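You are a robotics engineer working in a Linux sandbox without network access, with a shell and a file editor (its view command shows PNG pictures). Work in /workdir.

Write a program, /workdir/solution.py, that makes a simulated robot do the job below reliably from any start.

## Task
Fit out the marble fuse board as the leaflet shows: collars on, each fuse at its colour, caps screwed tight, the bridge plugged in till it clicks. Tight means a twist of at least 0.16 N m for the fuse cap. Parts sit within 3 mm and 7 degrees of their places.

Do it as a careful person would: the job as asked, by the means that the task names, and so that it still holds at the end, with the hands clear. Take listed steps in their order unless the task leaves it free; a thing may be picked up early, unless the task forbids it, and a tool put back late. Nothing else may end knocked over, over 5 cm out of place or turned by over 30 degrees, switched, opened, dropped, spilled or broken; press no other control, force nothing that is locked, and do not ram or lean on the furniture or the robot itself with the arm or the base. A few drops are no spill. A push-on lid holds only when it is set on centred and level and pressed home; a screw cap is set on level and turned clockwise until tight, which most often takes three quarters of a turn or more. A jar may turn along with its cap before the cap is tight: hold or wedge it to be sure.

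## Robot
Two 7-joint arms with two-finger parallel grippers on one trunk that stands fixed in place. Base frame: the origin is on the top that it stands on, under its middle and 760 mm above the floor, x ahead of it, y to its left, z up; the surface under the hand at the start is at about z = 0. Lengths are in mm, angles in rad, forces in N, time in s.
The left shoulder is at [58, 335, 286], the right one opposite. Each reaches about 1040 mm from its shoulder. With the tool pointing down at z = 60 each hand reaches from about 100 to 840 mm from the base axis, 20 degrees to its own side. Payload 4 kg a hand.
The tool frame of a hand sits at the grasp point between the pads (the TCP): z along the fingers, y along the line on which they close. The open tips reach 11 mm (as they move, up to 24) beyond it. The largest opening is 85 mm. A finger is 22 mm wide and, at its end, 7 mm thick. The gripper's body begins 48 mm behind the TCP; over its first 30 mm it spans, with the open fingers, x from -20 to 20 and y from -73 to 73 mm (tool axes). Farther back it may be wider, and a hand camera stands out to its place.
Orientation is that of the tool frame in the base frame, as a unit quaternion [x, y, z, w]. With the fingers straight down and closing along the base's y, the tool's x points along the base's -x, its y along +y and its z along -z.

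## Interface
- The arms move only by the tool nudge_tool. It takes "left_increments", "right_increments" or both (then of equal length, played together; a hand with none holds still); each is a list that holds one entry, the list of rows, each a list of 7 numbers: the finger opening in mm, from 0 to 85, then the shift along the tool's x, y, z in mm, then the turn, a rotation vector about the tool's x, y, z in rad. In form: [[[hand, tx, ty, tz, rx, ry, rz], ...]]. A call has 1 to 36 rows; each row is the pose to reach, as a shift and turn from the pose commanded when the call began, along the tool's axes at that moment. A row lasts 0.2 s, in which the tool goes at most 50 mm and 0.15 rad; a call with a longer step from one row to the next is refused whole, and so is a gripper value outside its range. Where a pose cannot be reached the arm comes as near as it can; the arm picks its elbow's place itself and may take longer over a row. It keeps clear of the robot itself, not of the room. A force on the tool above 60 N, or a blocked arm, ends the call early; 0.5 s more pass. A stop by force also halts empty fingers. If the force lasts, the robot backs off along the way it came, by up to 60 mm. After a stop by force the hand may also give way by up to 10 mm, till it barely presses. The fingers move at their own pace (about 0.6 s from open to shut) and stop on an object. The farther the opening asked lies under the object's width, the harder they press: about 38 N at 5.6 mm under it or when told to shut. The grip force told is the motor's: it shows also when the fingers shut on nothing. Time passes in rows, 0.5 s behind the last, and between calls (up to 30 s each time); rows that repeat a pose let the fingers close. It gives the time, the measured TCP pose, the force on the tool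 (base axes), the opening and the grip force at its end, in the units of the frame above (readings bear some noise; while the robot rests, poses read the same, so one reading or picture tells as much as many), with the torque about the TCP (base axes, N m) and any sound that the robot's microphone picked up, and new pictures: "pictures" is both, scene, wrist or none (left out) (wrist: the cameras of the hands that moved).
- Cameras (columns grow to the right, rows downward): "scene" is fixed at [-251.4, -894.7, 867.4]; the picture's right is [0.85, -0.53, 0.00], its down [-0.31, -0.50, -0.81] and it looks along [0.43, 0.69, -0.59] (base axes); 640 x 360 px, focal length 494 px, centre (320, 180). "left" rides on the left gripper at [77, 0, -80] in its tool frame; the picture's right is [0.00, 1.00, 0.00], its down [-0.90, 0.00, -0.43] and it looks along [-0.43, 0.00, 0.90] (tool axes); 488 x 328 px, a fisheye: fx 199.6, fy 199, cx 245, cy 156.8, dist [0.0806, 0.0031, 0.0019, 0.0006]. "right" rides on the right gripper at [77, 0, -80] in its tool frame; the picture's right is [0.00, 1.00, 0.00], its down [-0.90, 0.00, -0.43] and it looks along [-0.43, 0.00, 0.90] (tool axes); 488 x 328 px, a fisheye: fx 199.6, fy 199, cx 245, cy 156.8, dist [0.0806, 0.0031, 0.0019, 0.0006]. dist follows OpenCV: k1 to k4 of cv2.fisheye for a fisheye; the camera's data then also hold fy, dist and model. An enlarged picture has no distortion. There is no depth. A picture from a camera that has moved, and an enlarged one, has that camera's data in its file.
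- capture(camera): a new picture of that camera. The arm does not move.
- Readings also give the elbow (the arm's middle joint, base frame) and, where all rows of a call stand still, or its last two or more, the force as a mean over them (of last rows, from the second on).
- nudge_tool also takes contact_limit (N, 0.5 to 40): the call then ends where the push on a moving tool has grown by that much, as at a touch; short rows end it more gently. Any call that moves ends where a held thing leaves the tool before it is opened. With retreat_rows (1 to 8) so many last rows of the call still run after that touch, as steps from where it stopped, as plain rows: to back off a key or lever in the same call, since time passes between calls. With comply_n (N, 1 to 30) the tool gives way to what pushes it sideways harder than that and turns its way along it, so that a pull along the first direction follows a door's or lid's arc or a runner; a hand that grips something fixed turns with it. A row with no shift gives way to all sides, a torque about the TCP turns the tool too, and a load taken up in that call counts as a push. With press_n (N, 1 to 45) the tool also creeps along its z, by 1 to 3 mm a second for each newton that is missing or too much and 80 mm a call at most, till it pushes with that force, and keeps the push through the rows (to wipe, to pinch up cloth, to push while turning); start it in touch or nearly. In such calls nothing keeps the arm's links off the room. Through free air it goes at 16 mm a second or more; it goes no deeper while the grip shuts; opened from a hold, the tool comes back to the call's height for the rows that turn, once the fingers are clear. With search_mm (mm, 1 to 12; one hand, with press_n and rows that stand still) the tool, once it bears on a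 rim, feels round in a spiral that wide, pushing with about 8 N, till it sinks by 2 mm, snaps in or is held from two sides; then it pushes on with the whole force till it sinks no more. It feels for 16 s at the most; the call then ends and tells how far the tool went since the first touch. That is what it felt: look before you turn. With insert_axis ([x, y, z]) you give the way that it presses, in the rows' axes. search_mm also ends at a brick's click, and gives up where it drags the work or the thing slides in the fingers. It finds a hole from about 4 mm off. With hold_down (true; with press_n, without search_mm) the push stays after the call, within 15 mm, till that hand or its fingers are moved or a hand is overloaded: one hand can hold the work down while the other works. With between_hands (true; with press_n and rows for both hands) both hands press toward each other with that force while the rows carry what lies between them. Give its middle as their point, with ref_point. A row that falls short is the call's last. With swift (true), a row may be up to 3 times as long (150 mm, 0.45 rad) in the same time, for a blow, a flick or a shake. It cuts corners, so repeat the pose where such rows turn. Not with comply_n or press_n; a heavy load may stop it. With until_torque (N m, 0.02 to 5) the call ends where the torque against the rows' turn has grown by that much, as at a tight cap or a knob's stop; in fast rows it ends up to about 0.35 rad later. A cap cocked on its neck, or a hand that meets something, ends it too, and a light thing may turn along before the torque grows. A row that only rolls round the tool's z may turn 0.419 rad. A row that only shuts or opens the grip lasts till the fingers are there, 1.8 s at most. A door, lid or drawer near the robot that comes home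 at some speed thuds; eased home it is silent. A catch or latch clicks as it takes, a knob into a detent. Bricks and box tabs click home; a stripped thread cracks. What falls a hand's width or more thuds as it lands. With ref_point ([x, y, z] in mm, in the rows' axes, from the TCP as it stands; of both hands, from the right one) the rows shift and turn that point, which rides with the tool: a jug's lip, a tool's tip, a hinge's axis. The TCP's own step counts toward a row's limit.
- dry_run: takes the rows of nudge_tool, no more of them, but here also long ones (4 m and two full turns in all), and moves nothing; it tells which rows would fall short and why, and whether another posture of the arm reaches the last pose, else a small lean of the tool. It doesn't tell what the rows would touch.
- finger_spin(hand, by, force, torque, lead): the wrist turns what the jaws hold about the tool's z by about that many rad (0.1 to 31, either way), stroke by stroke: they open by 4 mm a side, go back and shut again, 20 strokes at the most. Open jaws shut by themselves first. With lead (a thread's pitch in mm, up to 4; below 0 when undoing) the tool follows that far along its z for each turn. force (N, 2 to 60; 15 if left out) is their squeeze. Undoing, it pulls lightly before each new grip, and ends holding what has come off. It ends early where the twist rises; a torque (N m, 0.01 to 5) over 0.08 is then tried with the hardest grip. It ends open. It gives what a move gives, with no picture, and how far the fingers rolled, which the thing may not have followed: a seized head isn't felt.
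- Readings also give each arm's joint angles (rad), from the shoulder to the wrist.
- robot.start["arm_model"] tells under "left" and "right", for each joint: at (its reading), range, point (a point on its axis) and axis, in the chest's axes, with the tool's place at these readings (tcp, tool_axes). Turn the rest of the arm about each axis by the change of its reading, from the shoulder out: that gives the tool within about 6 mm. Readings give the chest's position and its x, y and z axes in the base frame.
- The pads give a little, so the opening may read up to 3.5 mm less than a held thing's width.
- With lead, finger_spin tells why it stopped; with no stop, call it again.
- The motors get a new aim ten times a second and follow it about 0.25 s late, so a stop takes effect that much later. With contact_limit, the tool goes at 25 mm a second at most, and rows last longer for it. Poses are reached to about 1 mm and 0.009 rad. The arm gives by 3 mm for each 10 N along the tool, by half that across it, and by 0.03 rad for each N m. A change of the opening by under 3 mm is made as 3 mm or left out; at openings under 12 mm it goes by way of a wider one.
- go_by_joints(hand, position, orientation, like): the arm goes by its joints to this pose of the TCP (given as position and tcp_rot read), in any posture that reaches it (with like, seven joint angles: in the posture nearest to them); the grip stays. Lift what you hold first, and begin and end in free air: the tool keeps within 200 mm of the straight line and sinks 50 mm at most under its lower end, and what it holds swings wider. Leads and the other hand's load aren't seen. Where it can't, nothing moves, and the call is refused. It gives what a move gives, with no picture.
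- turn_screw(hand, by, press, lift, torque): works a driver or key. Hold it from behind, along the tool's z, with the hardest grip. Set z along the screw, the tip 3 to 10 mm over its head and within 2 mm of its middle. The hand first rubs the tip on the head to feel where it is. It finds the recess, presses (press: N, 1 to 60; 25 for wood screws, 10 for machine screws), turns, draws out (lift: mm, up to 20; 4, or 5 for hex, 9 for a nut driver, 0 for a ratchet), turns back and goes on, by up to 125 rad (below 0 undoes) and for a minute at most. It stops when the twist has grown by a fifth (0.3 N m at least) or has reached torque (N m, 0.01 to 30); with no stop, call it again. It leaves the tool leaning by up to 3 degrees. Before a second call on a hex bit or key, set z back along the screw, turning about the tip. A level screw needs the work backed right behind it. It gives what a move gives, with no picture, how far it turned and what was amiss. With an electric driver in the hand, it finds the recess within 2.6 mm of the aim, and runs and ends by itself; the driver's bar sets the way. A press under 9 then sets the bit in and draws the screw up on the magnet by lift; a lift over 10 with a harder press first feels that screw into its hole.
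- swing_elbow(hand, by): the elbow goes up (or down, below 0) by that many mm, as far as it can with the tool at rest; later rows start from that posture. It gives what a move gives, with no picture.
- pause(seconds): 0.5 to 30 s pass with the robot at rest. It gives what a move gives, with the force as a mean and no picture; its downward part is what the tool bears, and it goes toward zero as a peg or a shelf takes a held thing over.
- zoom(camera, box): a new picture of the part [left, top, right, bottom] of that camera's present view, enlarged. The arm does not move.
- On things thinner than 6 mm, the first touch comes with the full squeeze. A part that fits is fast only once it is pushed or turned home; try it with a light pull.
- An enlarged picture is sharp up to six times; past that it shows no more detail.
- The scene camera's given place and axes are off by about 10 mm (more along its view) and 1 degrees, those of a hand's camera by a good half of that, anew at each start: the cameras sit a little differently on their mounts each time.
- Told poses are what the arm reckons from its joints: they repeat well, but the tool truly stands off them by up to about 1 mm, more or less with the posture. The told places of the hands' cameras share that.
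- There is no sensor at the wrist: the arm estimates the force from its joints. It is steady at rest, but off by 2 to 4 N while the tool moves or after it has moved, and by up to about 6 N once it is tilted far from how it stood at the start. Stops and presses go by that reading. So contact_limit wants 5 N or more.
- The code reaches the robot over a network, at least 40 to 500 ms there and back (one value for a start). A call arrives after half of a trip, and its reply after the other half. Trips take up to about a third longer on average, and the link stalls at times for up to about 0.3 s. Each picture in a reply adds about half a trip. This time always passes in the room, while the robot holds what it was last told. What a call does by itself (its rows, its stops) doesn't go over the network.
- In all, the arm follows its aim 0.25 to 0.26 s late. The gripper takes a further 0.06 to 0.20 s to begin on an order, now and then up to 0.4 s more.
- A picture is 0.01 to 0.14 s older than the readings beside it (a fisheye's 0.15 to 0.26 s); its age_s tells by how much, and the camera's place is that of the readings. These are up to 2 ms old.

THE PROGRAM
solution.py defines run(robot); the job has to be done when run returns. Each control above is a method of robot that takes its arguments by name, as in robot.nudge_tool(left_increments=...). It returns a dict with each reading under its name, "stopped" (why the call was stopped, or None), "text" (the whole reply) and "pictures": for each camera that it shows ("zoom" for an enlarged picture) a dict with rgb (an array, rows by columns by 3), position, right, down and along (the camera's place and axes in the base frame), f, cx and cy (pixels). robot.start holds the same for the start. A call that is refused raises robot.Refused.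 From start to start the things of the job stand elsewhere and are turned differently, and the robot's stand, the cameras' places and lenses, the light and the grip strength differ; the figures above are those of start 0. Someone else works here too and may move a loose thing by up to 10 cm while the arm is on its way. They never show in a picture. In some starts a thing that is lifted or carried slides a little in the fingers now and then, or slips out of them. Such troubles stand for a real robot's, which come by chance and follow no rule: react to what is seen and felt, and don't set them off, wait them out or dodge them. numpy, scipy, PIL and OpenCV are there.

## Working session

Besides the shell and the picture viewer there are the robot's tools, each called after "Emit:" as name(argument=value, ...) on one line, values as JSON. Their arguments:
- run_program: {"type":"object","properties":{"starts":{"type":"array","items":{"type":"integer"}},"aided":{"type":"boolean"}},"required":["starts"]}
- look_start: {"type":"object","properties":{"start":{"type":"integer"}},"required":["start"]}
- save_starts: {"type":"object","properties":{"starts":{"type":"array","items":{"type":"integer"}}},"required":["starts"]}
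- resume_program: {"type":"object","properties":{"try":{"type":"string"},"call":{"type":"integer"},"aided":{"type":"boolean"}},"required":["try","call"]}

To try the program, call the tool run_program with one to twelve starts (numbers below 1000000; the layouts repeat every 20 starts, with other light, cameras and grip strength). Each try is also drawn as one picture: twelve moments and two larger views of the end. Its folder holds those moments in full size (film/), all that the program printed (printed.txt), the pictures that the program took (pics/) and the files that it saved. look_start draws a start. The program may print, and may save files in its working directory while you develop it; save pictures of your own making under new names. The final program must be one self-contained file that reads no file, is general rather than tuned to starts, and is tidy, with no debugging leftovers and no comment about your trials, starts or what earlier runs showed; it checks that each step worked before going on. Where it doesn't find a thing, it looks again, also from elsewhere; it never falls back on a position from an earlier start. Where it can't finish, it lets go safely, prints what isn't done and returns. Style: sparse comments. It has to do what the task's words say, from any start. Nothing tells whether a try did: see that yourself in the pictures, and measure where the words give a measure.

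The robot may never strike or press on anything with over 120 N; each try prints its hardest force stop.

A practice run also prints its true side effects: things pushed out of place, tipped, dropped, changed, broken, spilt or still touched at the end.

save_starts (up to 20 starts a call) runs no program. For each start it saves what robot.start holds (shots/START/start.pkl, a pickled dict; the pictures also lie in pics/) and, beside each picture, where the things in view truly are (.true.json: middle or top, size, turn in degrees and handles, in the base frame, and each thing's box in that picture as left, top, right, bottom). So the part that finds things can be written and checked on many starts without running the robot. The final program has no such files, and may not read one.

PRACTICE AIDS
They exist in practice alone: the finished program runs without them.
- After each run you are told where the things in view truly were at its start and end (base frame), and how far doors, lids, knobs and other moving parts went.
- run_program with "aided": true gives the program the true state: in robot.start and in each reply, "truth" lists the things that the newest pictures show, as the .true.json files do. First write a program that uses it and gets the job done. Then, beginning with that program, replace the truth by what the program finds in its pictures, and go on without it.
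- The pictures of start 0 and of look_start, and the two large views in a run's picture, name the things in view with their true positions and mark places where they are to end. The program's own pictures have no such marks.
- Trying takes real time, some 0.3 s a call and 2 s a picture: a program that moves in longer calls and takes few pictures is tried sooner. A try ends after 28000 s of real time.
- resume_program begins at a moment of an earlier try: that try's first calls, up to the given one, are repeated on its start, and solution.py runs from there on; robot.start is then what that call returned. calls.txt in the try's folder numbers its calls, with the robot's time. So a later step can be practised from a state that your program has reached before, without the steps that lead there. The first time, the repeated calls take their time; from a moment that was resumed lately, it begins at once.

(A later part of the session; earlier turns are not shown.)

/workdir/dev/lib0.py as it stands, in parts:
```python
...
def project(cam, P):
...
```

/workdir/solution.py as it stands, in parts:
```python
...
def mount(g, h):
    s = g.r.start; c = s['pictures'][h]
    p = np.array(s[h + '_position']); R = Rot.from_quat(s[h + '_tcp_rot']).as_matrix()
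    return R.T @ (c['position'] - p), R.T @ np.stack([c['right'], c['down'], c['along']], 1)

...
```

View /workdir/pics/m.png

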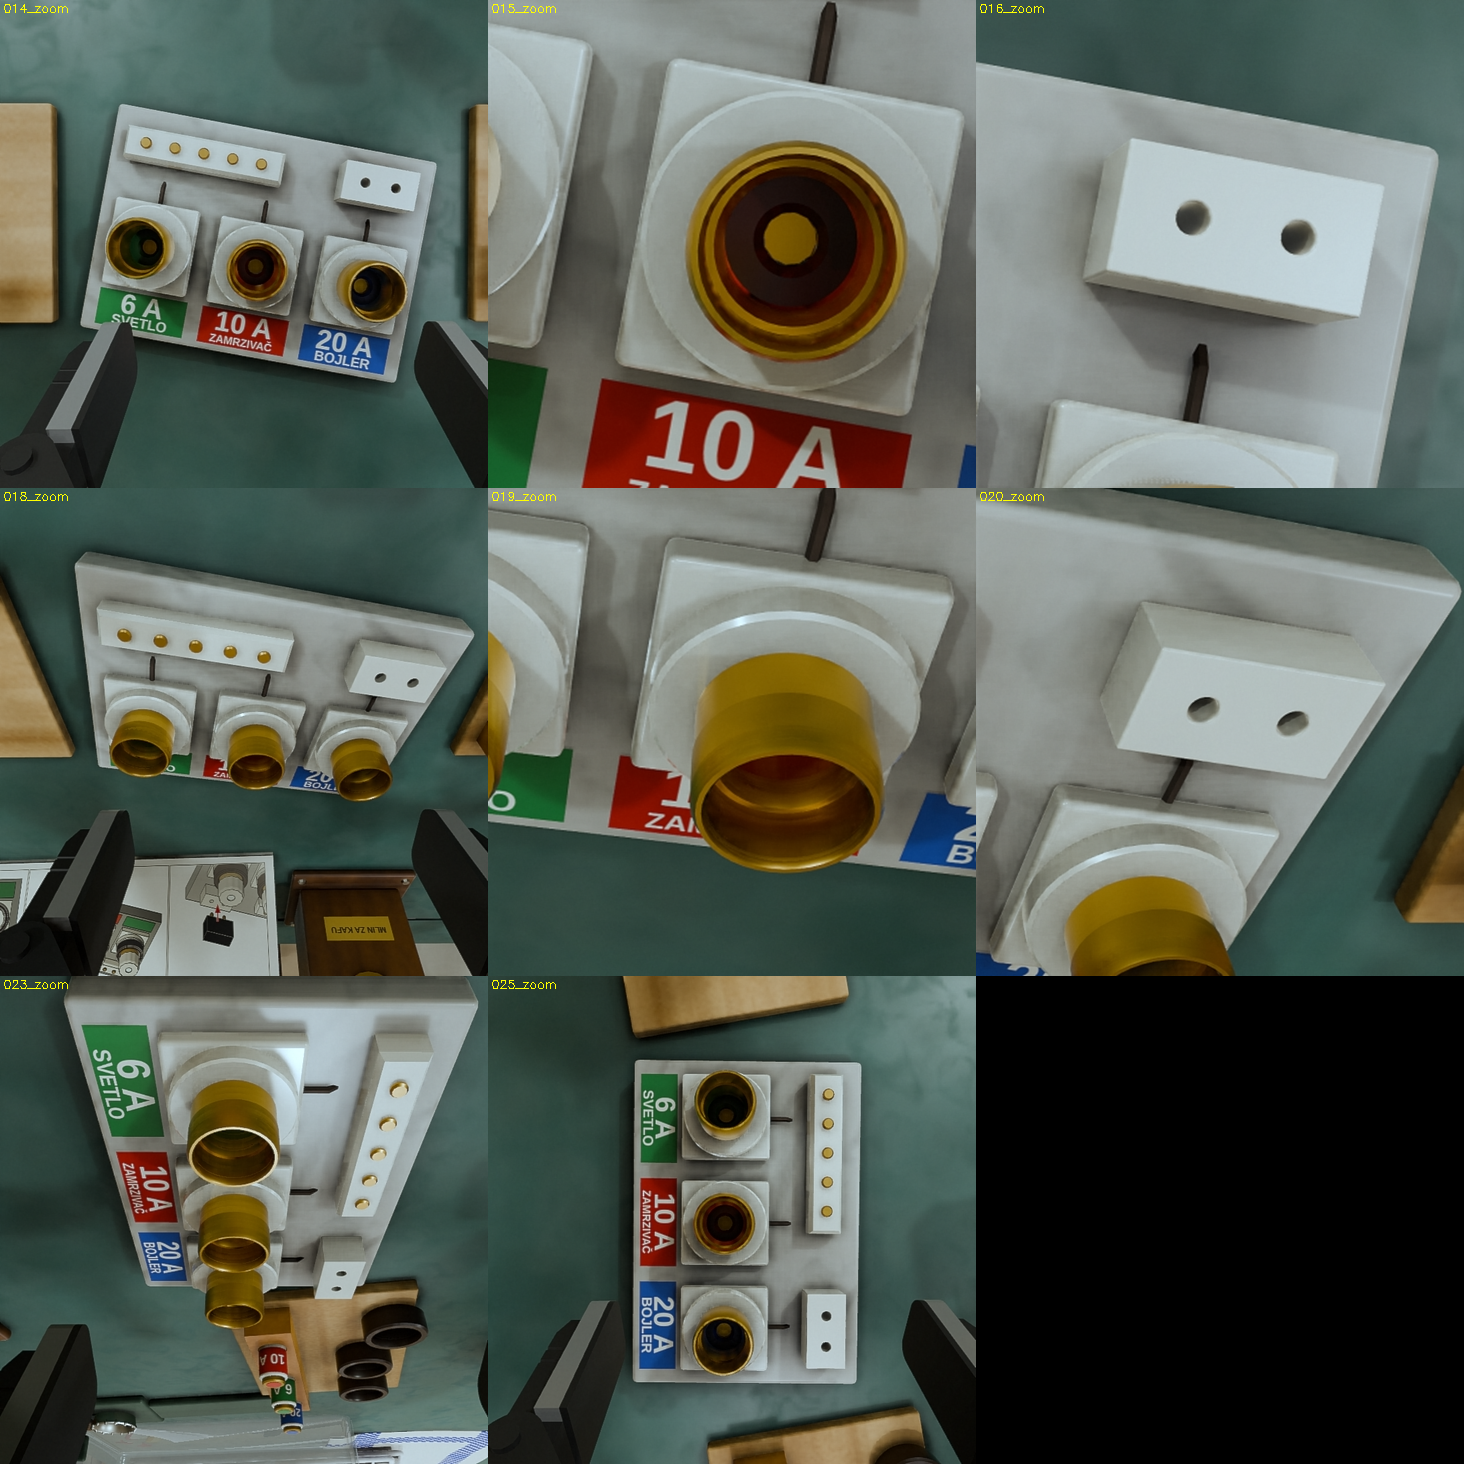

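View /workdir/pics/m2.png

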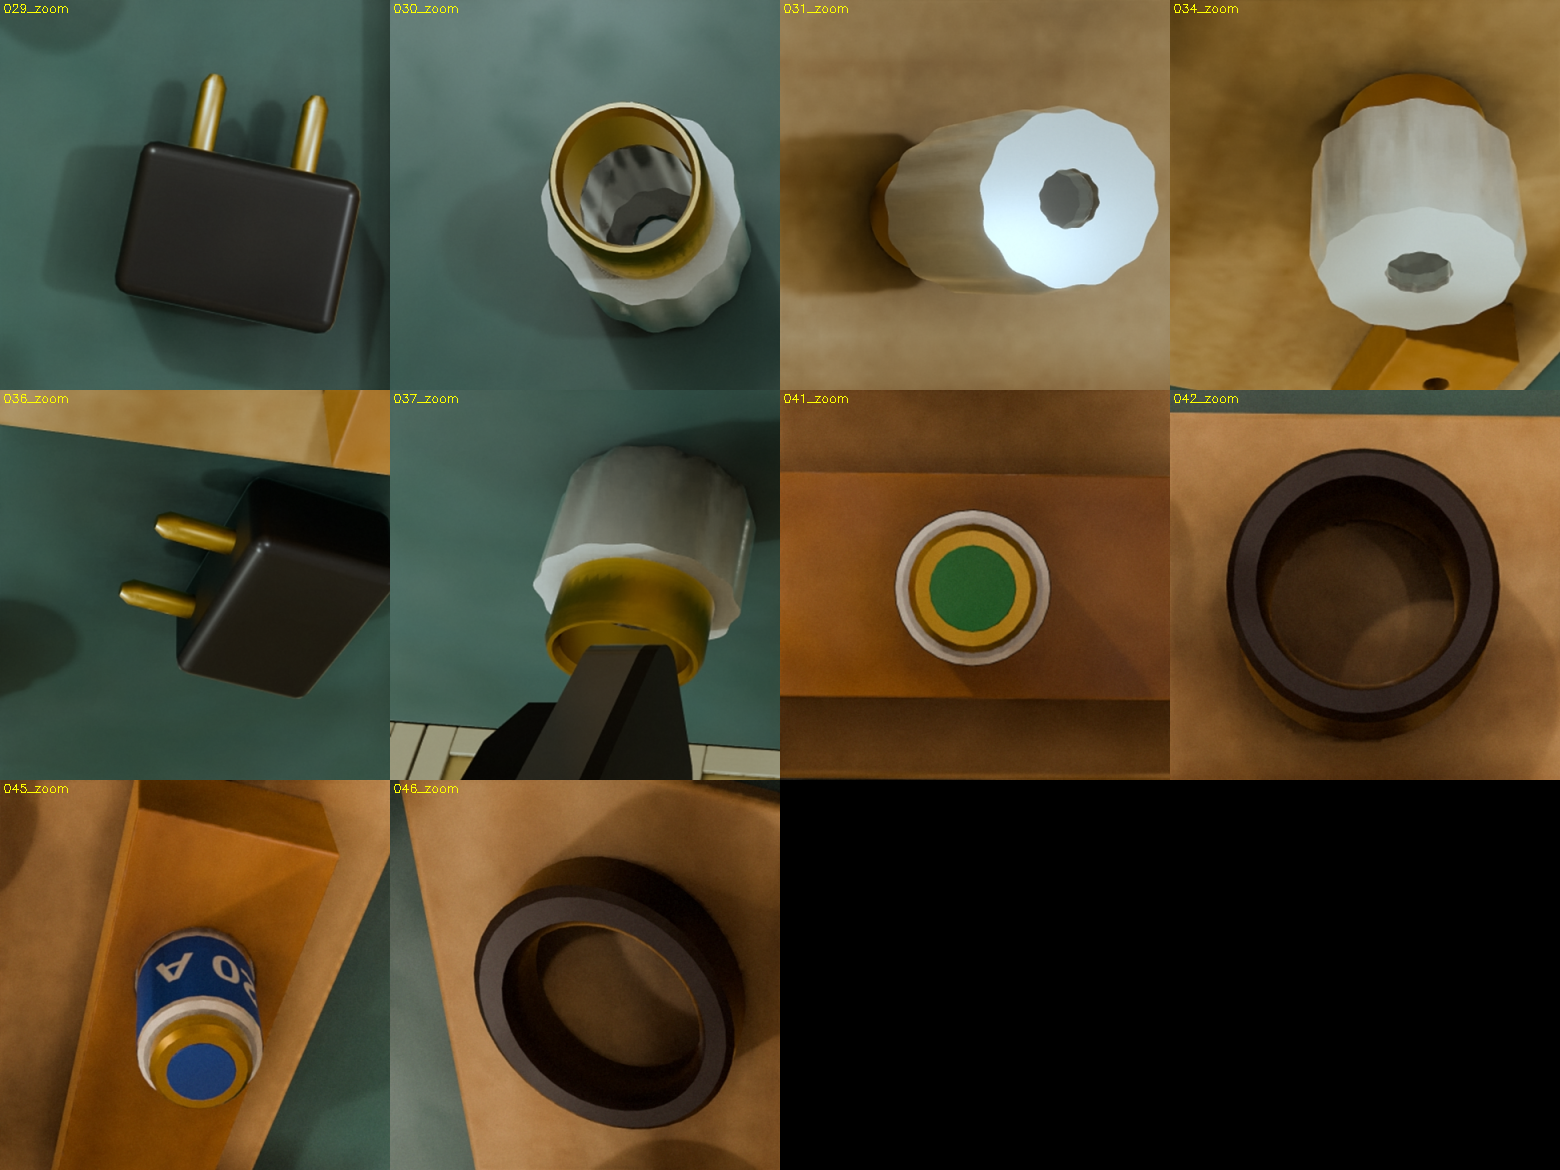

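```bash
cd /workdir; cat > dev/tri.py <<'E'
import pickle,numpy as np,sys
sys.path.insert(0,'dev')
from lib0 import *
from scipy.optimize import least_squares
S={i:pickle.load(open(f'runs/004_start2/shot{i:03d}.pkl','rb')) for i in range(1,19)}
off={1:(0,0),4:(0,488),7:(0,976),8:(488,976),2:(488,0),3:(976,0),5:(488,488),6:(976,488)}
obs={
's1':{1:(146,143),4:(124,635),7:(399,1088),8:(828,1095)},
's3':{1:(204,154),4:(195,646),7:(378,1154),8:(827,1153)},
's5':{1:(261,164),4:(263,657),7:(362,1204),8:(826,1211)},
'h1':{1:(365,182.5),4:(380,678),7:(341.5,1273.5),8:(826.5,1316),3:(1193,217),6:(1203,709)},
'h2':{1:(396,188),4:(412.5,682.5),7:(336.5,1289),8:(826,1346.5),3:(1298,236),6:(1293,723)},
'bs1':{1:(342,161),4:(362,652),3:(1131,138),6:(1164,646)},
'bs2':{1:(419,174),4:(446,663),3:(1384,184),6:(1385,684),8:(846,1368)},
'bs3':{1:(412,213),4:(429,703),3:(1360,316),6:(1326,778)},
'bs4':{1:(337,199),4:(347,692),3:(1108,270),6:(1118,748)},
'bs1f':{4:(357,640),6:(1143,602)},
'g1':{1:(100,288),7:(82,1025),8:(677,1074)},
'g2':{1:(187,302),7:(163,1137),8:(676,1163)},
'g3':{1:(180,338),7:(112,1136),8:(641,1162)},
'r1':{1:(202,306),8:(676,1178),2:(602,379)},
'r2':{1:(289,321),8:(676,1267),2:(912,434)},
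'b1':{1:(304,324),8:(675,1282)},
'b3':{1:(385,375),8:(639,1368),7:(139,1280)},
'G':{1:(136,249),4:(141,753),7:(233,1155),8:(726,1101)},
'R':{1:(258,270),4:(256,766),7:(232,1251),8:(725,1224),2:(796,251),5:(788,812)},
'B':{1:(376,291),4:(362,779),7:(234,1310),8:(723,1345)},
'c1':{1:(120,103),4:(75,563),8:(862,1062)},
'c2':{1:(437,162),4:(475,632),8:(858,1384)},
't1':{1:(128,125),4:(98,615),7:(374,1062),8:(843,1075)},
't2':{1:(286,153),4:(294,638),7:(378,1217),8:(840,1234)},
'q1':{2:(669,57),5:(666,540),1:(221,215)},
'q2':{2:(966,111),5:(955,580),1:(305,230)},
'q4':{2:(614,364),5:(631,765),1:(206,299)},
'foot':{2:(790,238),1:(256,266),8:(725,1223)},
}
def cam(i,x):
    c=dict(S[i]['pictures']['zoom']); A=np.stack([c['right'],c['down'],c['along']],1)
    c['position']=c['position']+A@x[:3]; A=A@Rot.from_rotvec(x[3:6]).as_matrix()
    c.update(right=A[:,0],down=A[:,1],along=A[:,2]); return c
names=list(obs)
def res(x):
    r=[]
    cs={i:cam(i,x) for i in off}
    for k,n in enumerate(names):
        for i,u in obs[n].items():
            r+=list((project(cs[i],x[6+3*k:9+3*k])[0]-np.array(u)+off[i])*350/cs[i]['f'])
    return np.r_[r,x[:3]/10,x[3:6]/0.02]
x0=np.r_[np.zeros(6),np.tile([281,25,30.],len(names))]
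o=least_squares(res,x0,loss='soft_l1'); x=o.x
print(x[:6].round(4),np.abs(o.fun).mean())
Rb=Rot.from_euler('z',80,degrees=True).as_matrix()
for k,n in enumerate(names): print(n,(Rb.T@(x[6+3*k:9+3*k]-[281,25,0])).round(1))
for i in off: print(i,{k:v for k,v in S[i]['pictures']['zoom'].items() if k in('f','cx','cy')},np.round(S[i]['box']))
E
python3 dev/tri.py
```

```text
[-9.1037e+00  8.7090e-01 -2.3415e+00 -2.0000e-04  1.6000e-03 -3.4000e-03] 0.883098327969685
s1 [-80.2  48.2  33.5]
s3 [-43.4  48.   33.7]
s5 [-6.9 47.8 33.9]
h1 [58.9 47.8 36.6]
h2 [78.3 47.9 36.5]
bs1 [45.  59.7 34.5]
bs2 [92.  60.3 35.1]
bs3 [92.4 35.5 36. ]
bs4 [45.1 35.3 36.3]
bs1f [ 277643.7 -319411.5 -656528.1]
g1 [-97.5 -50.   19.1]
g2 [-38.6 -49.   19.3]
g3 [-39.  -72.8  19.3]
r1 [-28.2 -49.1  19.8]
r2 [ 31.7 -49.8  13.8]
b1 [ 43.  -51.    8.6]
b3 [100.4 -73.8  18. ]
G [-67.9 -15.7  57.2]
R [  1.6 -16.3  56.7]
B [ 71.2 -16.3  54.3]
c1 [-106.6   74.3   17.9]
c2 [109.4  74.2  17.4]
t1 [-92.6  56.8  33.6]
t2 [ 7.7 59.  29.5]
q1 [-26.4  12.5  21.4]
q2 [29.5 12.6 21. ]
q4 [-26.  -43.8  25.8]
foot [  1.4 -15.9  32.5]
1 {'f': 379.4, 'cx': 245.0, 'cy': 244.6} [136.  48. 353. 265.]
4 {'f': 379.4, 'cx': 242.6, 'cy': 244.6} [137.  48. 354. 265.]
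7 {'f': 521.9, 'cx': 245.5, 'cy': 241.6} [160.  73. 329. 242.]
8 {'f': 379.4, 'cx': 245.2, 'cy': 247.3} [136.  47. 353. 264.]
2 {'f': 1360.1, 'cx': 265.1, 'cy': 161.3} [207. 134. 277. 203.]
3 {'f': 1312.7, 'cx': -198.9, 'cy': 433.3} [275.  98. 341. 163.]
5 {'f': 1270.4, 'cx': 253.6, 'cy': 193.0} [206. 127. 281. 202.]
6 {'f': 1044.5, 'cx': -152.8, 'cy': 372.5} [274.  95. 355. 175.]
```

```bash
cd /workdir; cat > dev/kin0.py <<'E'
import pickle,numpy as np
from scipy.spatial.transform import Rotation as Rot
np.set_printoptions(suppress=True,precision=3,linewidth=160)
def fk(m,q):
    R=np.eye(3);t=np.zeros(3);P=[];A=[]
    for p,a,d in zip(m['point'],m['axis'],np.array(q)-m['at']):
        p=np.array(p);a=np.array(a)/np.linalg.norm(a)
        P.append(R@p+t);A.append(R@a)
        r=Rot.from_rotvec(a*d).as_matrix()
        t=t+R@(p-r@p);R=R@r
    return np.array(P),np.array(A),R@m['tcp']+t,R@np.array(m['tool_axes']).T
for s in (2,7):
  st=pickle.load(open(f'shots/{s}/start.pkl','rb'))
  for h in ('left','right'):
    P,A,t,R=fk(st['arm_model'][h],np.zeros(7)); print(h); print(np.c_[P,A]); print(t); print(R)
st=pickle.load(open(f'shots/2/start.pkl','rb'))
for q in ([0.518, 0.702, -0.382, 1.47, -0.086, 1.3, 2.327],[1.384, 0.356, 0.009, 2.025, 0.433, 0.754, 1.445],[-0.546, 0.473, -1.389, 2.473, 0.782, 0.225, 3.081],[1.166, 0.354, 0.148, 2.3, 0.386, 0.775, 0.606]):
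    P,A,t,R=fk(st['arm_model']['right'],q); print(t+st['chest position'],P[3]+st['chest position'])
E
python3 dev/kin0.py
```

```text
left
[[  60.     330.    -128.3      0.       0.      -1.   ]
 [  59.961  335.381   -0.       0.       1.       0.   ]
 [  59.987  341.729  210.427   -0.      -0.       1.   ]
 [  59.954  335.287  420.834    0.       1.      -0.   ]
 [  59.937  328.974  629.278    0.       0.       1.   ]
 [  60.011  328.806  735.202    0.       1.      -0.   ]
 [  60.071  328.611  902.602    0.       0.       1.   ]]
[  60.132  328.649 1044.702]
[[-1. -0.  0.]
 [ 0. -1.  0.]
 [ 0.  0.  1.]]
right
[[  60.    -330.    -128.3      0.       0.       1.   ]
 [  59.965 -335.371    0.       0.       1.       0.   ]
 [  59.951 -341.773  210.426   -0.      -0.      -1.   ]
 [  59.983 -335.372  420.751    0.       1.      -0.   ]
 [  59.961 -328.951  629.215    0.       0.      -1.   ]
 [  59.891 -328.858  735.119    0.       1.      -0.   ]
 [  59.868 -328.691  902.619    0.      -0.      -1.   ]]
[  59.861 -328.733 1044.619]
[[-1. -0. -0.]
 [ 0. -1.  0.]
 [-0.  0.  1.]]
left
[[  60.     330.    -128.3      0.       0.      -1.   ]
 [  60.06   335.381    0.      -0.       1.       0.   ]
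 [  60.001  341.794  210.371    0.       0.       1.   ]
 [  60.059  335.442  420.741   -0.       1.      -0.   ]
 [  60.069  328.999  629.144    0.       0.       1.   ]
 [  60.129  328.863  735.097   -0.       1.      -0.   ]
 [  60.173  328.707  902.497    0.       0.       1.   ]]
[  60.197  328.714 1044.597]
[[-1.  0.  0.]
 [-0. -1.  0.]
 [ 0.  0.  1.]]
right
[[  60.    -330.    -128.3      0.       0.       1.   ]
 [  60.035 -335.346    0.      -0.       1.       0.   ]
 [  60.001 -341.773  210.366    0.       0.      -1.   ]
 [  59.99  -335.392  420.752    0.       1.       0.   ]
 [  59.942 -329.042  629.196   -0.       0.      -1.   ]
 [  59.953 -328.812  735.106   -0.       1.       0.   ]
 [  59.974 -328.667  902.606    0.       0.      -1.   ]]
[  60.004 -328.688 1044.606]
[[-1.  0. -0.]
 [-0. -1. -0.]
 [-0. -0.  1.]]
[314.401  25.324 166.661] [ 297.348 -201.263  608.696]
[220.027  25.6   156.746] [  92.53  -186.672  680.243]
[263.511 -79.564 158.797] [ 213.482 -435.471  663.322]
[ 250.782 -186.005  117.984] [ 122.799 -197.086  680.229]
```

View /workdir/runs/004_start2/film.png

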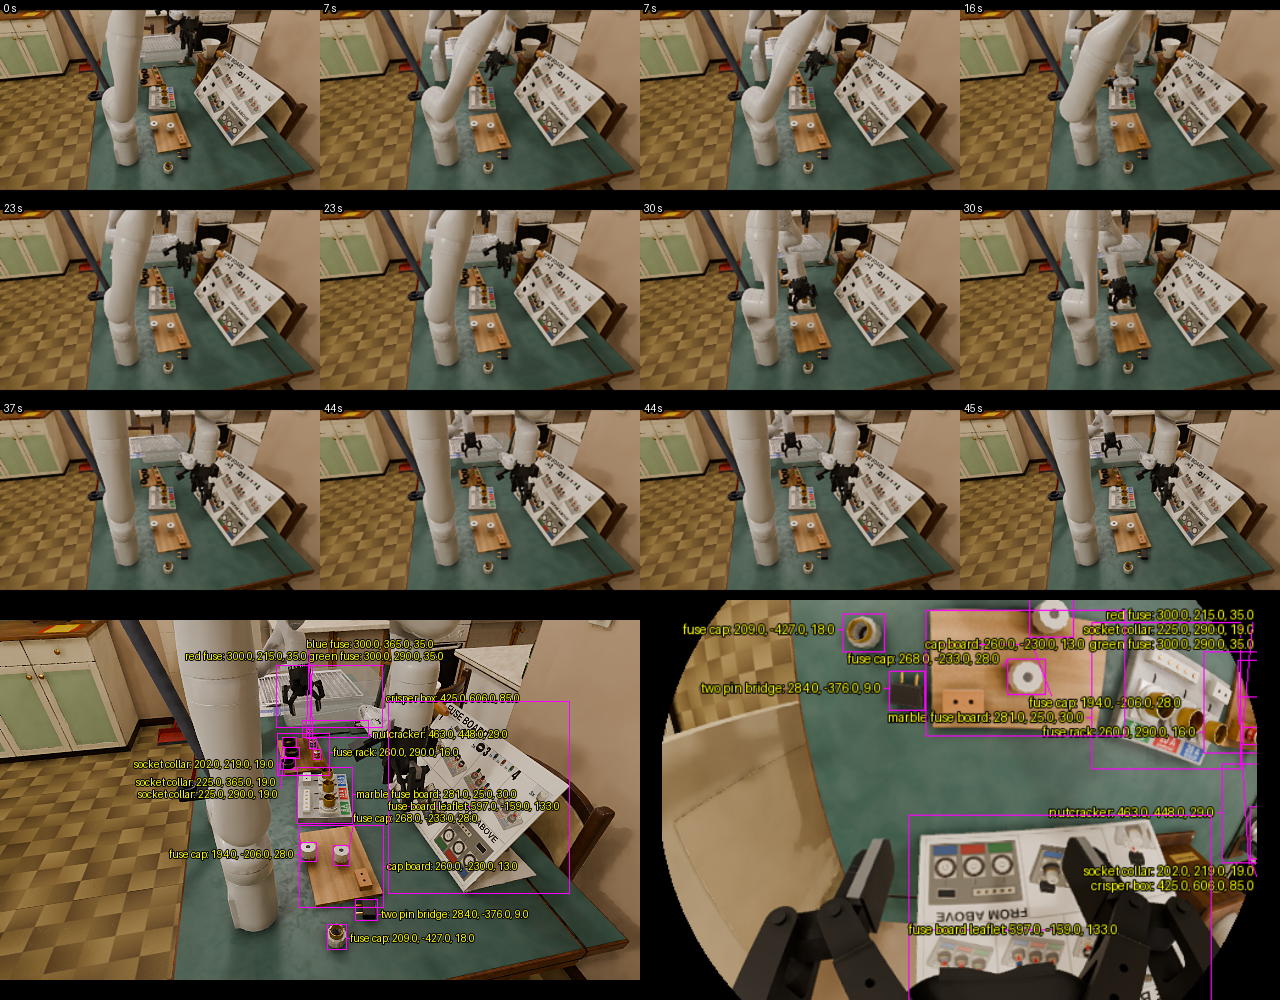

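```bash
cd /workdir; mkdir -p src; cat > src/a_head.py <<'E'
"""Fits out the marble fuse board: collars, fuses, caps, bridge.

Every thing is found by fitting a small solid model to pictures of the hand cameras.
Lengths are in mm and angles in rad; a pose is a 4 x 4 matrix.
"""
import itertools

import cv2
import numpy as np
from scipy import ndimage
from scipy.spatial.transform import Rotation

HANDS = ('left', 'right')
OTHER = {'left': 'right', 'right': 'left'}
X, Y, Z = np.eye(3)


def shift(x=0.0, y=0.0, z=0.0):
    pose = np.eye(4)
    pose[:3, 3] = x, y, z
    return pose


def turn(vector):
    pose = np.eye(4)
    pose[:3, :3] = Rotation.from_rotvec(vector).as_matrix()
    return pose


def rotvec(pose):
    return Rotation.from_matrix(pose[..., :3, :3]).as_rotvec()


def apply(pose, points):
    return points @ np.swapaxes(pose[..., :3, :3], -1, -2) + (pose[..., None, :3, 3] if pose.ndim > 2 else pose[:3, 3])


def unit(v):
    return v / (np.linalg.norm(v, axis=-1, keepdims=True) + 1e-12)


def wrap(angle):
    return (angle + np.pi) % (2 * np.pi) - np.pi


def downward(yaw, lean=0.0):
    """Tool pointing down; a positive lean raises the side that carries the camera."""
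    return turn(Z * yaw) @ np.diag([-1.0, 1.0, -1.0, 1.0]) @ turn(Y * lean)


inv = np.linalg.inv
norm = np.linalg.norm
E
cat > src/d_arm.py <<'E'


# ---------------------------------------------------------------- kinematics

class Arm:
    def __init__(self, start, hand):
        model = start['arm_model'][hand]
        chest = shift(*start['chest position'])
        chest[:3, :3] = np.array(start['chest axes']).T
        self.at = np.array(model['at'])
        self.range = np.array(model['range'])
        self.points = apply(chest, np.array(model['point']))
        self.axes = unit(np.array(model['axis']) @ chest[:3, :3].T)
        self.tool = shift(*model['tcp'])
        self.tool[:3, :3] = Rotation.from_matrix(np.array(model['tool_axes']).T).as_matrix()
        self.tool = chest @ self.tool
        self.shoulder = np.array([*self.points[0, :2], self.points[1, 2]])
        self.upper = norm(self.points[3] - self.points[1])
        self.fore = norm(self.points[5] - self.points[3])
        self.hand = norm(self.tool[:3, 3] - self.points[5])

    def forward(self, q):
        """Joint places, joint axes and tool poses for rows of joint angles."""
        frame = np.tile(np.eye(4), (len(q), 1, 1))
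        points, axes = [], []
        for point, axis, by in zip(self.points, self.axes, (q - self.at).T):
            points.append(frame[:, :3, :3] @ point + frame[:, :3, 3])
            axes.append(frame[:, :3, :3] @ axis)
            k = np.cross(np.eye(3), axis)
            step = np.tile(np.eye(4), (len(q), 1, 1))
            step[:, :3, :3] += np.sin(by)[:, None, None] * k + (1 - np.cos(by))[:, None, None] * (k @ k)
            step[:, :3, 3] = point - step[:, :3, :3] @ point
            frame = frame @ step
        return np.stack(points, 1), np.stack(axes, 1), frame @ self.tool

    def solve(self, poses, swivel, seed=None):
        """Joint angles with the elbow swung out of its highest place by swivel, and their room to the stops."""
        reach = poses[:, :3, 3] - self.hand * poses[:, :3, 2] - self.shoulder
        side = unit(np.cross(Z, reach))
        up = np.cross(unit(reach), side)
        normal = side * np.cos(swivel)[:, None] - up * np.sin(swivel)[:, None]
        q = self.guess(reach) if seed is None else seed.copy()
        for _ in range(22 if seed is None else 10):
            points, axes, tool = self.forward(q)
            error = np.c_[(poses[:, :3, 3] - tool[:, :3, 3]) / 300,
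                          rotvec(poses[:, :3, :3] @ np.swapaxes(tool[:, :3, :3], 1, 2)),
                          np.sum(normal * (self.shoulder - points[:, 3]), 1) / 600]
            elbow = np.sum(np.cross(axes, points[:, 3:4] - points) * normal[:, None], 2) * (np.arange(7) < 3)
            jac = np.concatenate([np.cross(axes, tool[:, None, :3, 3] - points) / 300, axes, elbow[..., None] / 600], 2)
            step = np.linalg.solve(jac @ np.swapaxes(jac, 1, 2) + 3e-4 * np.eye(7), jac @ error[..., None])[..., 0]
            q += step / np.maximum(1, np.abs(step).max(1, keepdims=True) / 0.6)
        if seed is None:
            flipped = np.abs(wrap(q[:, 4])) > 2.2
            q[flipped, 4:] = q[flipped, 4:] * [1, -1, 1] + [np.pi, 0, np.pi]
            q = wrap(q)
        room = np.minimum(q - self.range[:, 0], self.range[:, 1] - q)
        room[:, 3] *= 3
        return q, np.where(norm(error[:, :6], axis=1) < 0.01, room.min(1), -1.0)

    def guess(self, reach):
        far = np.clip(norm(reach, axis=1), 200, self.upper + self.fore - 5)
        bend = np.arccos((far ** 2 - self.upper ** 2 - self.fore ** 2) / (2 * self.upper * self.fore))
        rise = np.arctan2(self.fore * np.sin(bend), self.upper + self.fore * np.cos(bend))
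        q = np.zeros((len(reach), 7))
        q[:, 0] = np.arctan2(reach[:, 1], reach[:, 0]) * np.sign(self.axes[0, 2])
        q[:, 1] = np.arctan2(norm(reach[:, :2], axis=1), reach[:, 2]) - rise
        q[:, 3] = bend
        q[:, 5] = np.clip(np.pi - q[:, 1] - bend, 0.5, 2.0)
        return q
E
cat > dev/t_ik.py <<'E'
import pickle,time
exec(open('src/a_head.py').read()+open('src/d_arm.py').read())
np.set_printoptions(suppress=True,precision=2,linewidth=160)
st=pickle.load(open('shots/2/start.pkl','rb'))
for h,P in (('right',(188,-328,50)),('left',(200,436,40)),('right',(300,20,80)),('left',(350,-40,80))):
  a=Arm(st,h)
  yaws=np.radians(np.arange(-180,180,20))
  for sw in (-0.5,0,0.5):
    for lean in (0,0.2,0.35,0.5):
        T=np.array([shift(*P)@downward(y,lean) for y in yaws])
        q,room=a.solve(T,np.full(len(T),sw))
        print(h,P,sw,lean,''.join('#' if r>0.2 else '+' if r>0.05 else '.' if r>-0.99 else 'x' for r in room), q[room.argmax()], a.forward(q)[0][room.argmax(),3])
T=np.array([shift(*P)@downward(y,lean) for y in np.linspace(0,6,1000)])
t=time.time();q,room=a.solve(T,np.zeros(1000));print(time.time()-t,(room==-1).sum())
E
python3 dev/t_ik.py
```

```text
right (188, -328, 50) -0.5 0 .................. [-0.53  0.56 -0.83  2.84  1.79  0.41  2.85] [ 245.94 -446.99  644.74]
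right (188, -328, 50) -0.5 0.2 xxxx...........xxx [-0.61  0.61 -0.86  2.65  1.    0.49  1.95] [ 250.91 -471.9   632.94]
right (188, -328, 50) -0.5 0.35 xxxx...........xxx [-0.58  0.68 -0.8   2.52  0.73  0.63  2.25] [ 274.11 -477.55  616.64]
right (188, -328, 50) -0.5 0.5 xxxx...#####+...xx [-0.53  0.75 -0.73  2.4   0.58  0.77  2.41] [ 302.88 -478.99  595.42]
right (188, -328, 50) 0 0 .xxxxxxxx......... [ 0.05  0.41  0.06  2.86  0.17 -0.13 -2.26] [ 228.85 -327.42  671.27]
right (188, -328, 50) 0 0.2 xxxx...........xxx [ 0.04  0.43  0.05  2.67 -0.08  0.24 -3.05] [ 237.14 -328.12  667.53]
right (188, -328, 50) 0 0.35 xxxx...........xxx [ 0.03  0.51  0.04  2.54 -0.04  0.45 -3.09] [ 264.21 -328.23  653.75]
right (188, -328, 50) 0 0.5 xxxx...........xxx [ 0.41  0.59  0.04  2.47  0.25  0.57 -3.06] [ 277.86 -242.19  635.01]
right (188, -328, 50) 0.5 0 xxxxxxxxxxxxxxxxxx [ 0.63  0.54  1.03  2.88 -1.66  0.45  0.6 ] [ 242.64 -207.45  644.73]
right (188, -328, 50) 0.5 0.2 xxxxx.........xxxx [ 0.69  0.59  1.    2.69 -0.98  0.53 -1.92] [ 248.29 -184.14  632.91]
right (188, -328, 50) 0.5 0.35 xxxx...........xxx [ 0.65  0.65  0.91  2.56 -0.73  0.66 -2.2 ] [ 271.89 -178.8   616.61]
right (188, -328, 50) 0.5 0.5 xxxx...+###+...xxx [ 0.59  0.73  0.82  2.44 -0.59  0.79 -2.37] [ 300.97 -177.48  595.39]
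left (200, 436, 40) -0.5 0 .................. [ 0.    0.6   0.98  2.74 -1.51  0.49  1.33] [302.17 337.73 630.15]
left (200, 436, 40) -0.5 0.2 xxxxx............. [-0.01  0.65  0.92  2.55 -0.93  0.59 -2.07] [317.7  340.94 618.58]
left (200, 436, 40) -0.5 0.35 xxxxx....####+.... [-0.07  0.71  0.85  2.42 -0.71  0.73 -2.31] [336.37 355.77 602.39]
left (200, 436, 40) -0.5 0.5 xxxxx..+#######... [ 0.04  0.78  0.78  2.3  -0.49  0.81 -2.34] [359.71 326.63 581.45]
left (200, 436, 40) 0 0 .................. [-0.62  0.45  0.05  2.72  0.66 -0.04  2.45] [207.81 441.7  663.86]
left (200, 436, 40) 0 0.2 xxxx.............. [-0.54  0.5   0.04  2.54  0.09  0.31 -2.99] [228.87 438.48 655.89]
left (200, 436, 40) 0 0.35 xxxxx...++........ [-0.26  0.55  0.04  2.5   0.48  0.42 -2.97] [272.55 391.82 643.9 ]
left (200, 436, 40) 0 0.5 xxxxx............. [-0.17  0.64  0.03  2.39  0.43  0.59 -3.01] [305.71 378.6  624.17]
left (200, 436, 40) 0.5 0 .................. [-1.23  0.62 -0.83  2.7   1.58  0.45 -2.12] [133.25 561.05 630.15]
left (200, 436, 40) 0.5 0.2 .xxx.......+...... [-1.25  0.67 -0.81  2.51  0.93  0.55  2.06] [134.09 577.16 618.59]
left (200, 436, 40) 0.5 0.35 xxxxx...+#####+... [-1.22  0.73 -0.76  2.38  0.68  0.69  2.32] [149.96 592.68 602.39]
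left (200, 436, 40) 0.5 0.5 xxxxx..+#######+.. [-1.33  0.8  -0.7   2.27  0.45  0.76  2.36] [124.29 622.44 581.88]
right (300, 20, 80) -0.5 0 #############++### [ 0.47  0.73 -0.75  1.88  0.67  0.81  1.56] [ 308.78 -210.27  603.5 ]
right (300, 20, 80) -0.5 0.2 #############..### [ 0.31  0.69 -0.79  2.02  0.67  0.54  0.24] [ 313.98 -255.31  613.  ]
right (300, 20, 80) -0.5 0.35 #############..### [ 0.2   0.72 -0.76  2.01  0.3   0.48  1.04] [ 330.88 -281.39  604.21]
right (300, 20, 80) -0.5 0.5 ############+..+## [ 0.11  0.76 -0.73  2.04 -0.05  0.41  1.47] [ 344.38 -305.33  595.04]
right (300, 20, 80) 0 0 ###########+.##### [ 0.99  0.58  0.04  1.9  -0.03  0.66  1.51] [ 190.65 -139.34  637.58]
right (300, 20, 80) 0 0.2 ###########+.##### [ 1.12  0.55  0.04  2.01  0.32  0.52 -1.37] [ 159.44 -134.9   645.28]
right (300, 20, 80) 0 0.35 ###########+.##### [ 1.23  0.55  0.04  2.08  0.7   0.48 -1.82] [ 138.61 -124.33  644.56]
right (300, 20, 80) 0 0.5 ###########..+#### [ 1.34  0.58  0.04  2.13  1.05  0.54 -2.26] [ 118.49 -106.39  637.61]
right (300, 20, 80) 0.5 0 ##########.####### [ 1.52  0.7   0.83  1.92 -0.7   0.84  1.44] [ 81.98 -54.62 603.51]
right (300, 20, 80) 0.5 0.2 #########+.####### [ 1.69  0.68  0.86  2.03 -0.62  0.6  -0.46] [ 36.97 -62.53 610.13]
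right (300, 20, 80) 0.5 0.35 #########+.+###### [ 1.77  0.72  0.82  1.98 -0.28  0.59 -1.22] [ 12.   -51.82 598.17]
right (300, 20, 80) 0.5 0.5 #########+.+###### [ 1.76  0.82  0.74  1.81 -0.05  0.82 -1.83] [  9.02 -24.14 570.59]
left (350, -40, 80) -0.5 0 ########.######### [ 1.39  0.76  0.77  1.76 -0.66  0.9   1.77] [120.15  42.77 587.44]
left (350, -40, 80) -0.5 0.2 #######+.+######## [ 1.53  0.71  0.83  1.94 -0.74  0.62  0.06] [ 78.15  52.93 602.06]
left (350, -40, 80) -0.5 0.35 #######+.+######## [ 1.63  0.77  0.77  1.85 -0.28  0.64 -1.16] [ 49.85  35.09 585.84]
left (350, -40, 80) -0.5 0.5 #######+.+######## [ 1.71  0.8   0.75  1.86 -0.02  0.59 -1.47] [ 24.81  27.38 576.09]
left (350, -40, 80) 0 0 ######++########## [ 0.93  0.65  0.04  1.74 -0.03  0.75  1.57] [218.01 128.52 619.81]
left (350, -40, 80) 0 0.2 ######..########## [ 0.91  0.57  0.04  1.95 -0.13  0.42  0.28] [204.18 153.97 639.86]
left (350, -40, 80) 0 0.35 ######..########## [ 1.08  0.56  0.04  2.05  0.67  0.33 -1.32] [171.33 134.88 641.69]
left (350, -40, 80) 0 0.5 ######..########## [ 1.23  0.62  0.03  2.02  1.    0.53 -2.09] [147.81 100.71 627.59]
left (350, -40, 80) 0.5 0 #####.############ [ 0.47  0.78 -0.7   1.72  0.63  0.88  1.7 ] [324.71 202.99 587.44]
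left (350, -40, 80) 0.5 0.2 ####+.+########### [ 0.34  0.73 -0.75  1.91  0.73  0.59 -0.1 ] [323.67 245.12 602.8 ]
left (350, -40, 80) 0.5 0.35 ####+.+########### [ 0.24  0.71 -0.77  2.04  0.9   0.36 -0.23] [325.56 271.63 607.2 ]
left (350, -40, 80) 0.5 0.5 ####+.+########### [ 0.12  0.76 -0.73  2.03  0.12  0.26  0.99] [345.25 303.69 594.31]
0.12183737754821777 0
```

```bash
cd /workdir; cat > dev/exp_lib.py <<'E'

import pickle, time
class Dev:
    def __init__(s, robot):
        s.r = robot; s.last = robot.start; s.grip = {'left': 85., 'right': 85.}; s.n = 0
        s.arm = {h: Arm(robot.start, h) for h in HANDS}
        s.mount = {}
        for h in HANDS:
            c = robot.start['pictures'][h]; T = shift(*c['position']); T[:3, :3] = np.stack([c['right'], c['down'], c['along']], 1)
            s.mount[h] = inv(s.pose(h)) @ T
    def pose(s, h):
        T = shift(*s.last[h + '_position']); T[:3, :3] = Rotation.from_quat(s.last[h + '_tcp_rot']).as_matrix(); return T
    def q(s, h): return np.array(s.last[h + '_joint angles'])
    def goto(s, h, Ts, sw=(0, -0.3, 0.3, -0.55, 0.55)):
        Ts = np.array(Ts).reshape(-1, 4, 4)
        TT = np.repeat(Ts, len(sw), 0); S = np.tile(sw, len(Ts)).astype(float)
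        q, room = s.arm[h].solve(TT, S)
        cost = np.abs(S) + 0.2 * np.abs(q - s.q(h)).sum(1) + 100 * (room < 0.12) + 5 * np.maximum(0, 0.3 - room) + 0.02 * (np.arange(len(TT)) // len(sw))
        k = cost.argmin()
        if room[k] < 0.05: print('unreachable', h, Ts[0][:3, 3]); return False
        t0 = s.last['t']; q0 = s.q(h)
        try:
            s.last = s.r.go_by_joints(hand=h, position=TT[k][:3, 3].tolist(), orientation=Rotation.from_matrix(TT[k][:3, :3]).as_quat().tolist(), like=q[k].tolist())
        except s.r.Refused as e:
            print('REFUSED', h, e, q0, q[k].round(2)); return False
        D = inv(TT[k]) @ s.pose(h)
        print('goto', h, TT[k][:3, 3].round(), 'dq', (q[k] - q0).round(2), 'qerr', np.abs(s.q(h) - q[k]).max().round(3), 'err', D[:3, 3].round(1), norm(rotvec(D)).round(3), 'dt', round(s.last['t'] - t0, 1), s.last['stopped'])
        return True
    def fingers(s, h, w):
        s.grip[h] = w
        s.last = s.r.nudge_tool(**{h + '_increments': [[[w, 0, 0, 0, 0, 0, 0]] * 3]})
    def cam_poses(s, h, P, dist, yaws, lean, aim=0.0):
        out = []
        for y in yaws:
            T = downward(y, lean); C = T @ s.mount[h]
            d = C[:3, :3] @ np.array([0, -np.sin(aim), np.cos(aim)])
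            out.append(shift(*(np.array(P, float) - dist * d - C[:3, 3])) @ T)
        return out
    def shot(s, h, P, half, tag='', box=None):
        c = s.r.start['pictures'][h]
        if box is None:
            v = apply(inv(s.pose(h) @ s.mount[h]), np.array(P, float))
            r = np.hypot(v[0], v[1]) + 1e-9; t = np.arctan2(r, v[2]); k = c['dist']
            u = v[:2] / r * t * (1 + k[0] * t**2 + k[1] * t**4) * c['f'] + [c['cx'], c['cy']]
            w = max(30, c['f'] * half / norm(v))
            box = [max(0, u[0] - w), max(0, u[1] - w), min(488, u[0] + w), min(328, u[1] + w)]
        r = s.r.zoom(camera=h, box=[int(round(b)) for b in box])
        s.n += 1
        with open('shot%03d.pkl' % s.n, 'wb') as f:
            pickle.dump(dict(pic=r['pictures']['zoom'], truth=r.get('truth'), tool=s.pose(h), mount=s.mount[h], hand=h, tag=tag, width=s.last[h + '_width'], other=s.pose(OTHER[h]), aim=P), f)
        return r
E
cat src/a_head.py src/d_arm.py dev/exp_lib.py > solution.py; cat >> solution.py <<'E'

def run(robot):
    g = Dev(robot)
    g.goto('left', g.cam_poses('left', (300, 290, 0), 400, [0.3, -0.5], 0.2, 0.24)); print(g.last['text'])
    g.shot('left', None, 0, 'wide', box=[95, 5, 395, 200])
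    g.goto('right', g.cam_poses('right', (290, -280, 0), 400, [-0.3, 0.5], 0.2, 0.24))
    g.shot('right', None, 0, 'wide', box=[95, 5, 395, 200])
    # the right hand shows itself
    g.goto('right', shift(330, -80, 130) @ downward(np.pi))
    T = shift(330, 110, 320) @ downward(np.pi / 2, -1.1)
    g.goto('left', T)
    g.shot('left', (350, -80, 220), 130, 'hand')
    g.goto('right', shift(330, -80, 130) @ downward(-np.pi / 2))
    g.shot('left', (330, -80, 220), 130, 'hand')
    g.fingers('right', 40); g.shot('left', (330, -80, 180), 90, 'hand')
    g.fingers('right', 18); g.shot('left', (330, -80, 180), 90, 'hand')
    g.goto('right', shift(330, -80, 130) @ downward(np.pi / 2))
    g.shot('left', (330, -80, 220), 130, 'hand')
    g.goto('left', g.cam_poses('left', (300, 290, 0), 400, [0.3, -0.5], 0.2, 0.24))
    g.goto('right', shift(300, -230, 120) @ downward(np.pi, 0))
    for w in (85, 50, 22, 0):
        g.fingers('right', w); print(g.last['right_width']); g.shot('right', apply(g.pose('right'), np.zeros(3)), 65, 'fingers')
    g.fingers('right', 85)
    P = (410, 211, 11)
    g.goto('right', g.cam_poses('right', (350, -355, 33), 200, [0.5, -0.5], 0.0)); g.shot('right', (350, -355, 33), 40, 'bridge')
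    g.goto('left', g.cam_poses('left', P, 180, [0.0, 0.4, -0.6], 0.44)); g.shot('left', (416, 211, 11), 35, 'fuse'); g.shot('left', (350, 240, 30), 35, 'hole')
    g.goto('left', g.cam_poses('left', P, 180, [np.pi], 0.0)); g.shot('left', (416, 211, 11), 35, 'fuse')
    g.goto('left', g.cam_poses('left', P, 180, [np.pi/2], 0.0)); g.shot('left', (416, 211, 11), 35, 'fuse')
E
```

```text
(no output)
```

Emit:
run_program(starts=[3], aided=true)

```text
start 3: the program ran to its end; ended at 83 s after 34 calls; force stops 0; side effects: none; picture: runs/005_start3/film.png
truly, at the start (base frame, mm): marble fuse board middle [352.0, -17.0, 30.0], turned 85.0 degrees; socket collar middle [271.0, 325.0, 19.0], turned 25.0 degrees; green fuse middle [416.0, 211.0, 11.0], turned 92.0 degrees; socket collar middle [275.0, 240.0, 19.0], turned -90.0 degrees; red fuse middle [350.0, 165.0, 35.0], turned -90.0 degrees; socket collar middle [275.0, 165.0, 19.0], turned -90.0 degrees; blue fuse middle [350.0, 315.0, 35.0], turned -90.0 degrees; two pin bridge middle [350.0, -355.0, 33.0], turned -90.0 degrees; fuse cap middle [271.0, -238.0, 28.0], turned 47.0 degrees; fuse cap middle [332.0, -298.0, 28.0], turned 4.0 degrees; fuse cap middle [248.0, -382.0, 28.0], turned -179.0 degrees; nutcracker lever middle [652.0, 398.0, 200.0], turned to 100.0 degrees (shut 0.0, open 100.0); coffee mill crank middle [650.0, -14.0, 237.0], turned to 0.0 degrees (shut 0.0, open 360.0); fuse rack middle [310.0, 240.0, 16.0], turned -90.0 degrees; nutcracker middle [513.0, 398.0, 29.0], turned -90.0 degrees; crisper box middle [475.0, 556.0, 86.0], turned -90.0 degrees
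truly, at the end (base frame, mm): marble fuse board middle [352.0, -17.0, 30.0], turned 85.0 degrees; socket collar middle [271.0, 325.0, 19.0], turned 25.0 degrees; green fuse middle [416.0, 211.0, 11.0], turned 92.0 degrees; socket collar middle [275.0, 240.0, 19.0], turned -90.0 degrees; red fuse middle [350.0, 165.0, 35.0], turned -90.0 degrees; socket collar middle [275.0, 165.0, 19.0], turned -90.0 degrees; blue fuse middle [350.0, 315.0, 35.0], turned -90.0 degrees; two pin bridge middle [350.0, -355.0, 33.0], turned -90.0 degrees; fuse cap middle [271.0, -238.0, 28.0], turned 47.0 degrees; fuse cap middle [332.0, -298.0, 28.0], turned 4.0 degrees; fuse cap middle [248.0, -382.0, 28.0], turned -179.0 degrees; fuse rack middle [310.0, 240.0, 16.0], turned -90.0 degrees; cap board middle [310.0, -280.0, 13.0], turned -90.0 degrees; nutcracker middle [513.0, 398.0, 29.0], turned -90.0 degrees; fuse board leaflet middle [630.0, -331.0, 133.0], turned -81.0 degrees; nutcracker lever middle [652.0, 398.0, 200.0], turned to 100.0 degrees (shut 0.0, open 100.0)
truly, parts that move: nutcracker lever turns from 0 (shut) to 100 (open) degrees: 100 at the start, 100 to 100 on the way, 100 at the end; coffee mill crank turns from 0 (shut) to 360 (open) degrees: 0 at the start, 0 to 0 on the way, 0 at the end
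goto left [354. 307. 307.] dq [-0.3  -0.22  0.    0.16 -0.3   0.12  0.02] qerr 0.008 err [ 0.2  0.2 -0.1] 0.004 dt 1.7 None
t: 1.7
left_position: [353.5, 307.2, 307.0]
left_tcp_rot: [-0.147, 0.984, -0.014, -0.099]
left_force: [0.5, -0.8, -0.8]
left_torque: [0.29, 0.08, -0.17]
left_width: 85.1
left_gripper_force: 0.1
left_joint angles: [-0.82, 0.251, -1.03, 1.723, 0.119, 1.466, 2.608]
left_elbow: [121.0, 408.1, 695.1]
right_position: [429.4, -164.7, 340.3]
right_tcp_rot: [-0.001, 1.0, 0.0, -0.001]
right_force: [-0.3, 0.1, -0.5]
right_torque: [0.0, -0.05, 0.0]
right_width: 85.1
right_gripper_force: 0.1
right_joint angles: [-0.147, 0.314, -0.782, 1.471, 0.22, 1.449, 2.505]
right_elbow: [182.9, -355.1, 687.1]
chest position: [-0.0, -0.2, 286.0]
chest axes: [[1.0, 0.0, 0.0], [0.0, 1.0, 0.0], [0.0, 0.0, 1.0]]
goto right [ 344. -296.  308.] dq [-0.72 -0.07 -0.33  0.28 -0.11  0.01  0.06] qerr 0.018 err [-0.1 -0.1 -0.1] 0.006 dt 3.3 None
goto right [330. -80. 130.] dq [ 1.64  0.15  1.14  0.28 -0.13 -0.74 -3.3 ] qerr 0.037 err [0.3 0.5 0.1] 0.005 dt 10.9 None
unreachable left [330. 110. 320.]
goto right [330. -80. 130.] dq [ 0.03  0.    0.04  0.   -0.02 -0.    1.58] qerr 0.042 err [-0.1  0.1 -0.1] 0.005 dt 6.0 None
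goto right [330. -80. 130.] dq [ 0.03  0.    0.04 -0.   -0.03  0.   -3.12] qerr 0.028 err [ 0.1 -0.1  0.4] 0.002 dt 10.4 None
goto left [354. 307. 307.] dq [-0.01  0.   -0.01  0.    0.   -0.   -0.  ] qerr 0.01 err [-0.1  0.  -0.1] 0.006 dt 1.4 None
goto right [ 300. -230.  120.] dq [-0.35 -0.16 -0.    0.33  0.01 -0.16  1.92] qerr 0.01 err [ 0.7 -0.2  0.1] 0.003 dt 6.6 None
85.1
50.4
22.3
0.0
goto right [ 341. -359.  135.] dq [-0.49  0.    0.01 -0.08  0.    0.08 -2.14] qerr 0.054 err [0.1 0.3 0.1] 0.003 dt 7.2 None
goto left [441. 225.  87.] dq [ 0.69  0.54  0.64 -0.11 -0.09 -0.33 -0.08] qerr 0.013 err [-0.3  0.4  0.7] 0.002 dt 3.2 None
goto left [412. 211.  94.] dq [ 0.48 -0.32  0.42  0.45 -0.06 -0.53 -2.82] qerr 0.025 err [-0.1  0.2  0.2] 0.003 dt 10.0 None
goto left [410. 209.  94.] dq [-0.01 -0.   -0.03  0.01  0.02 -0.01  1.55] qerr 0.017 err [-0.1 -0.4  0.6] 0.004 dt 6.0 None
```

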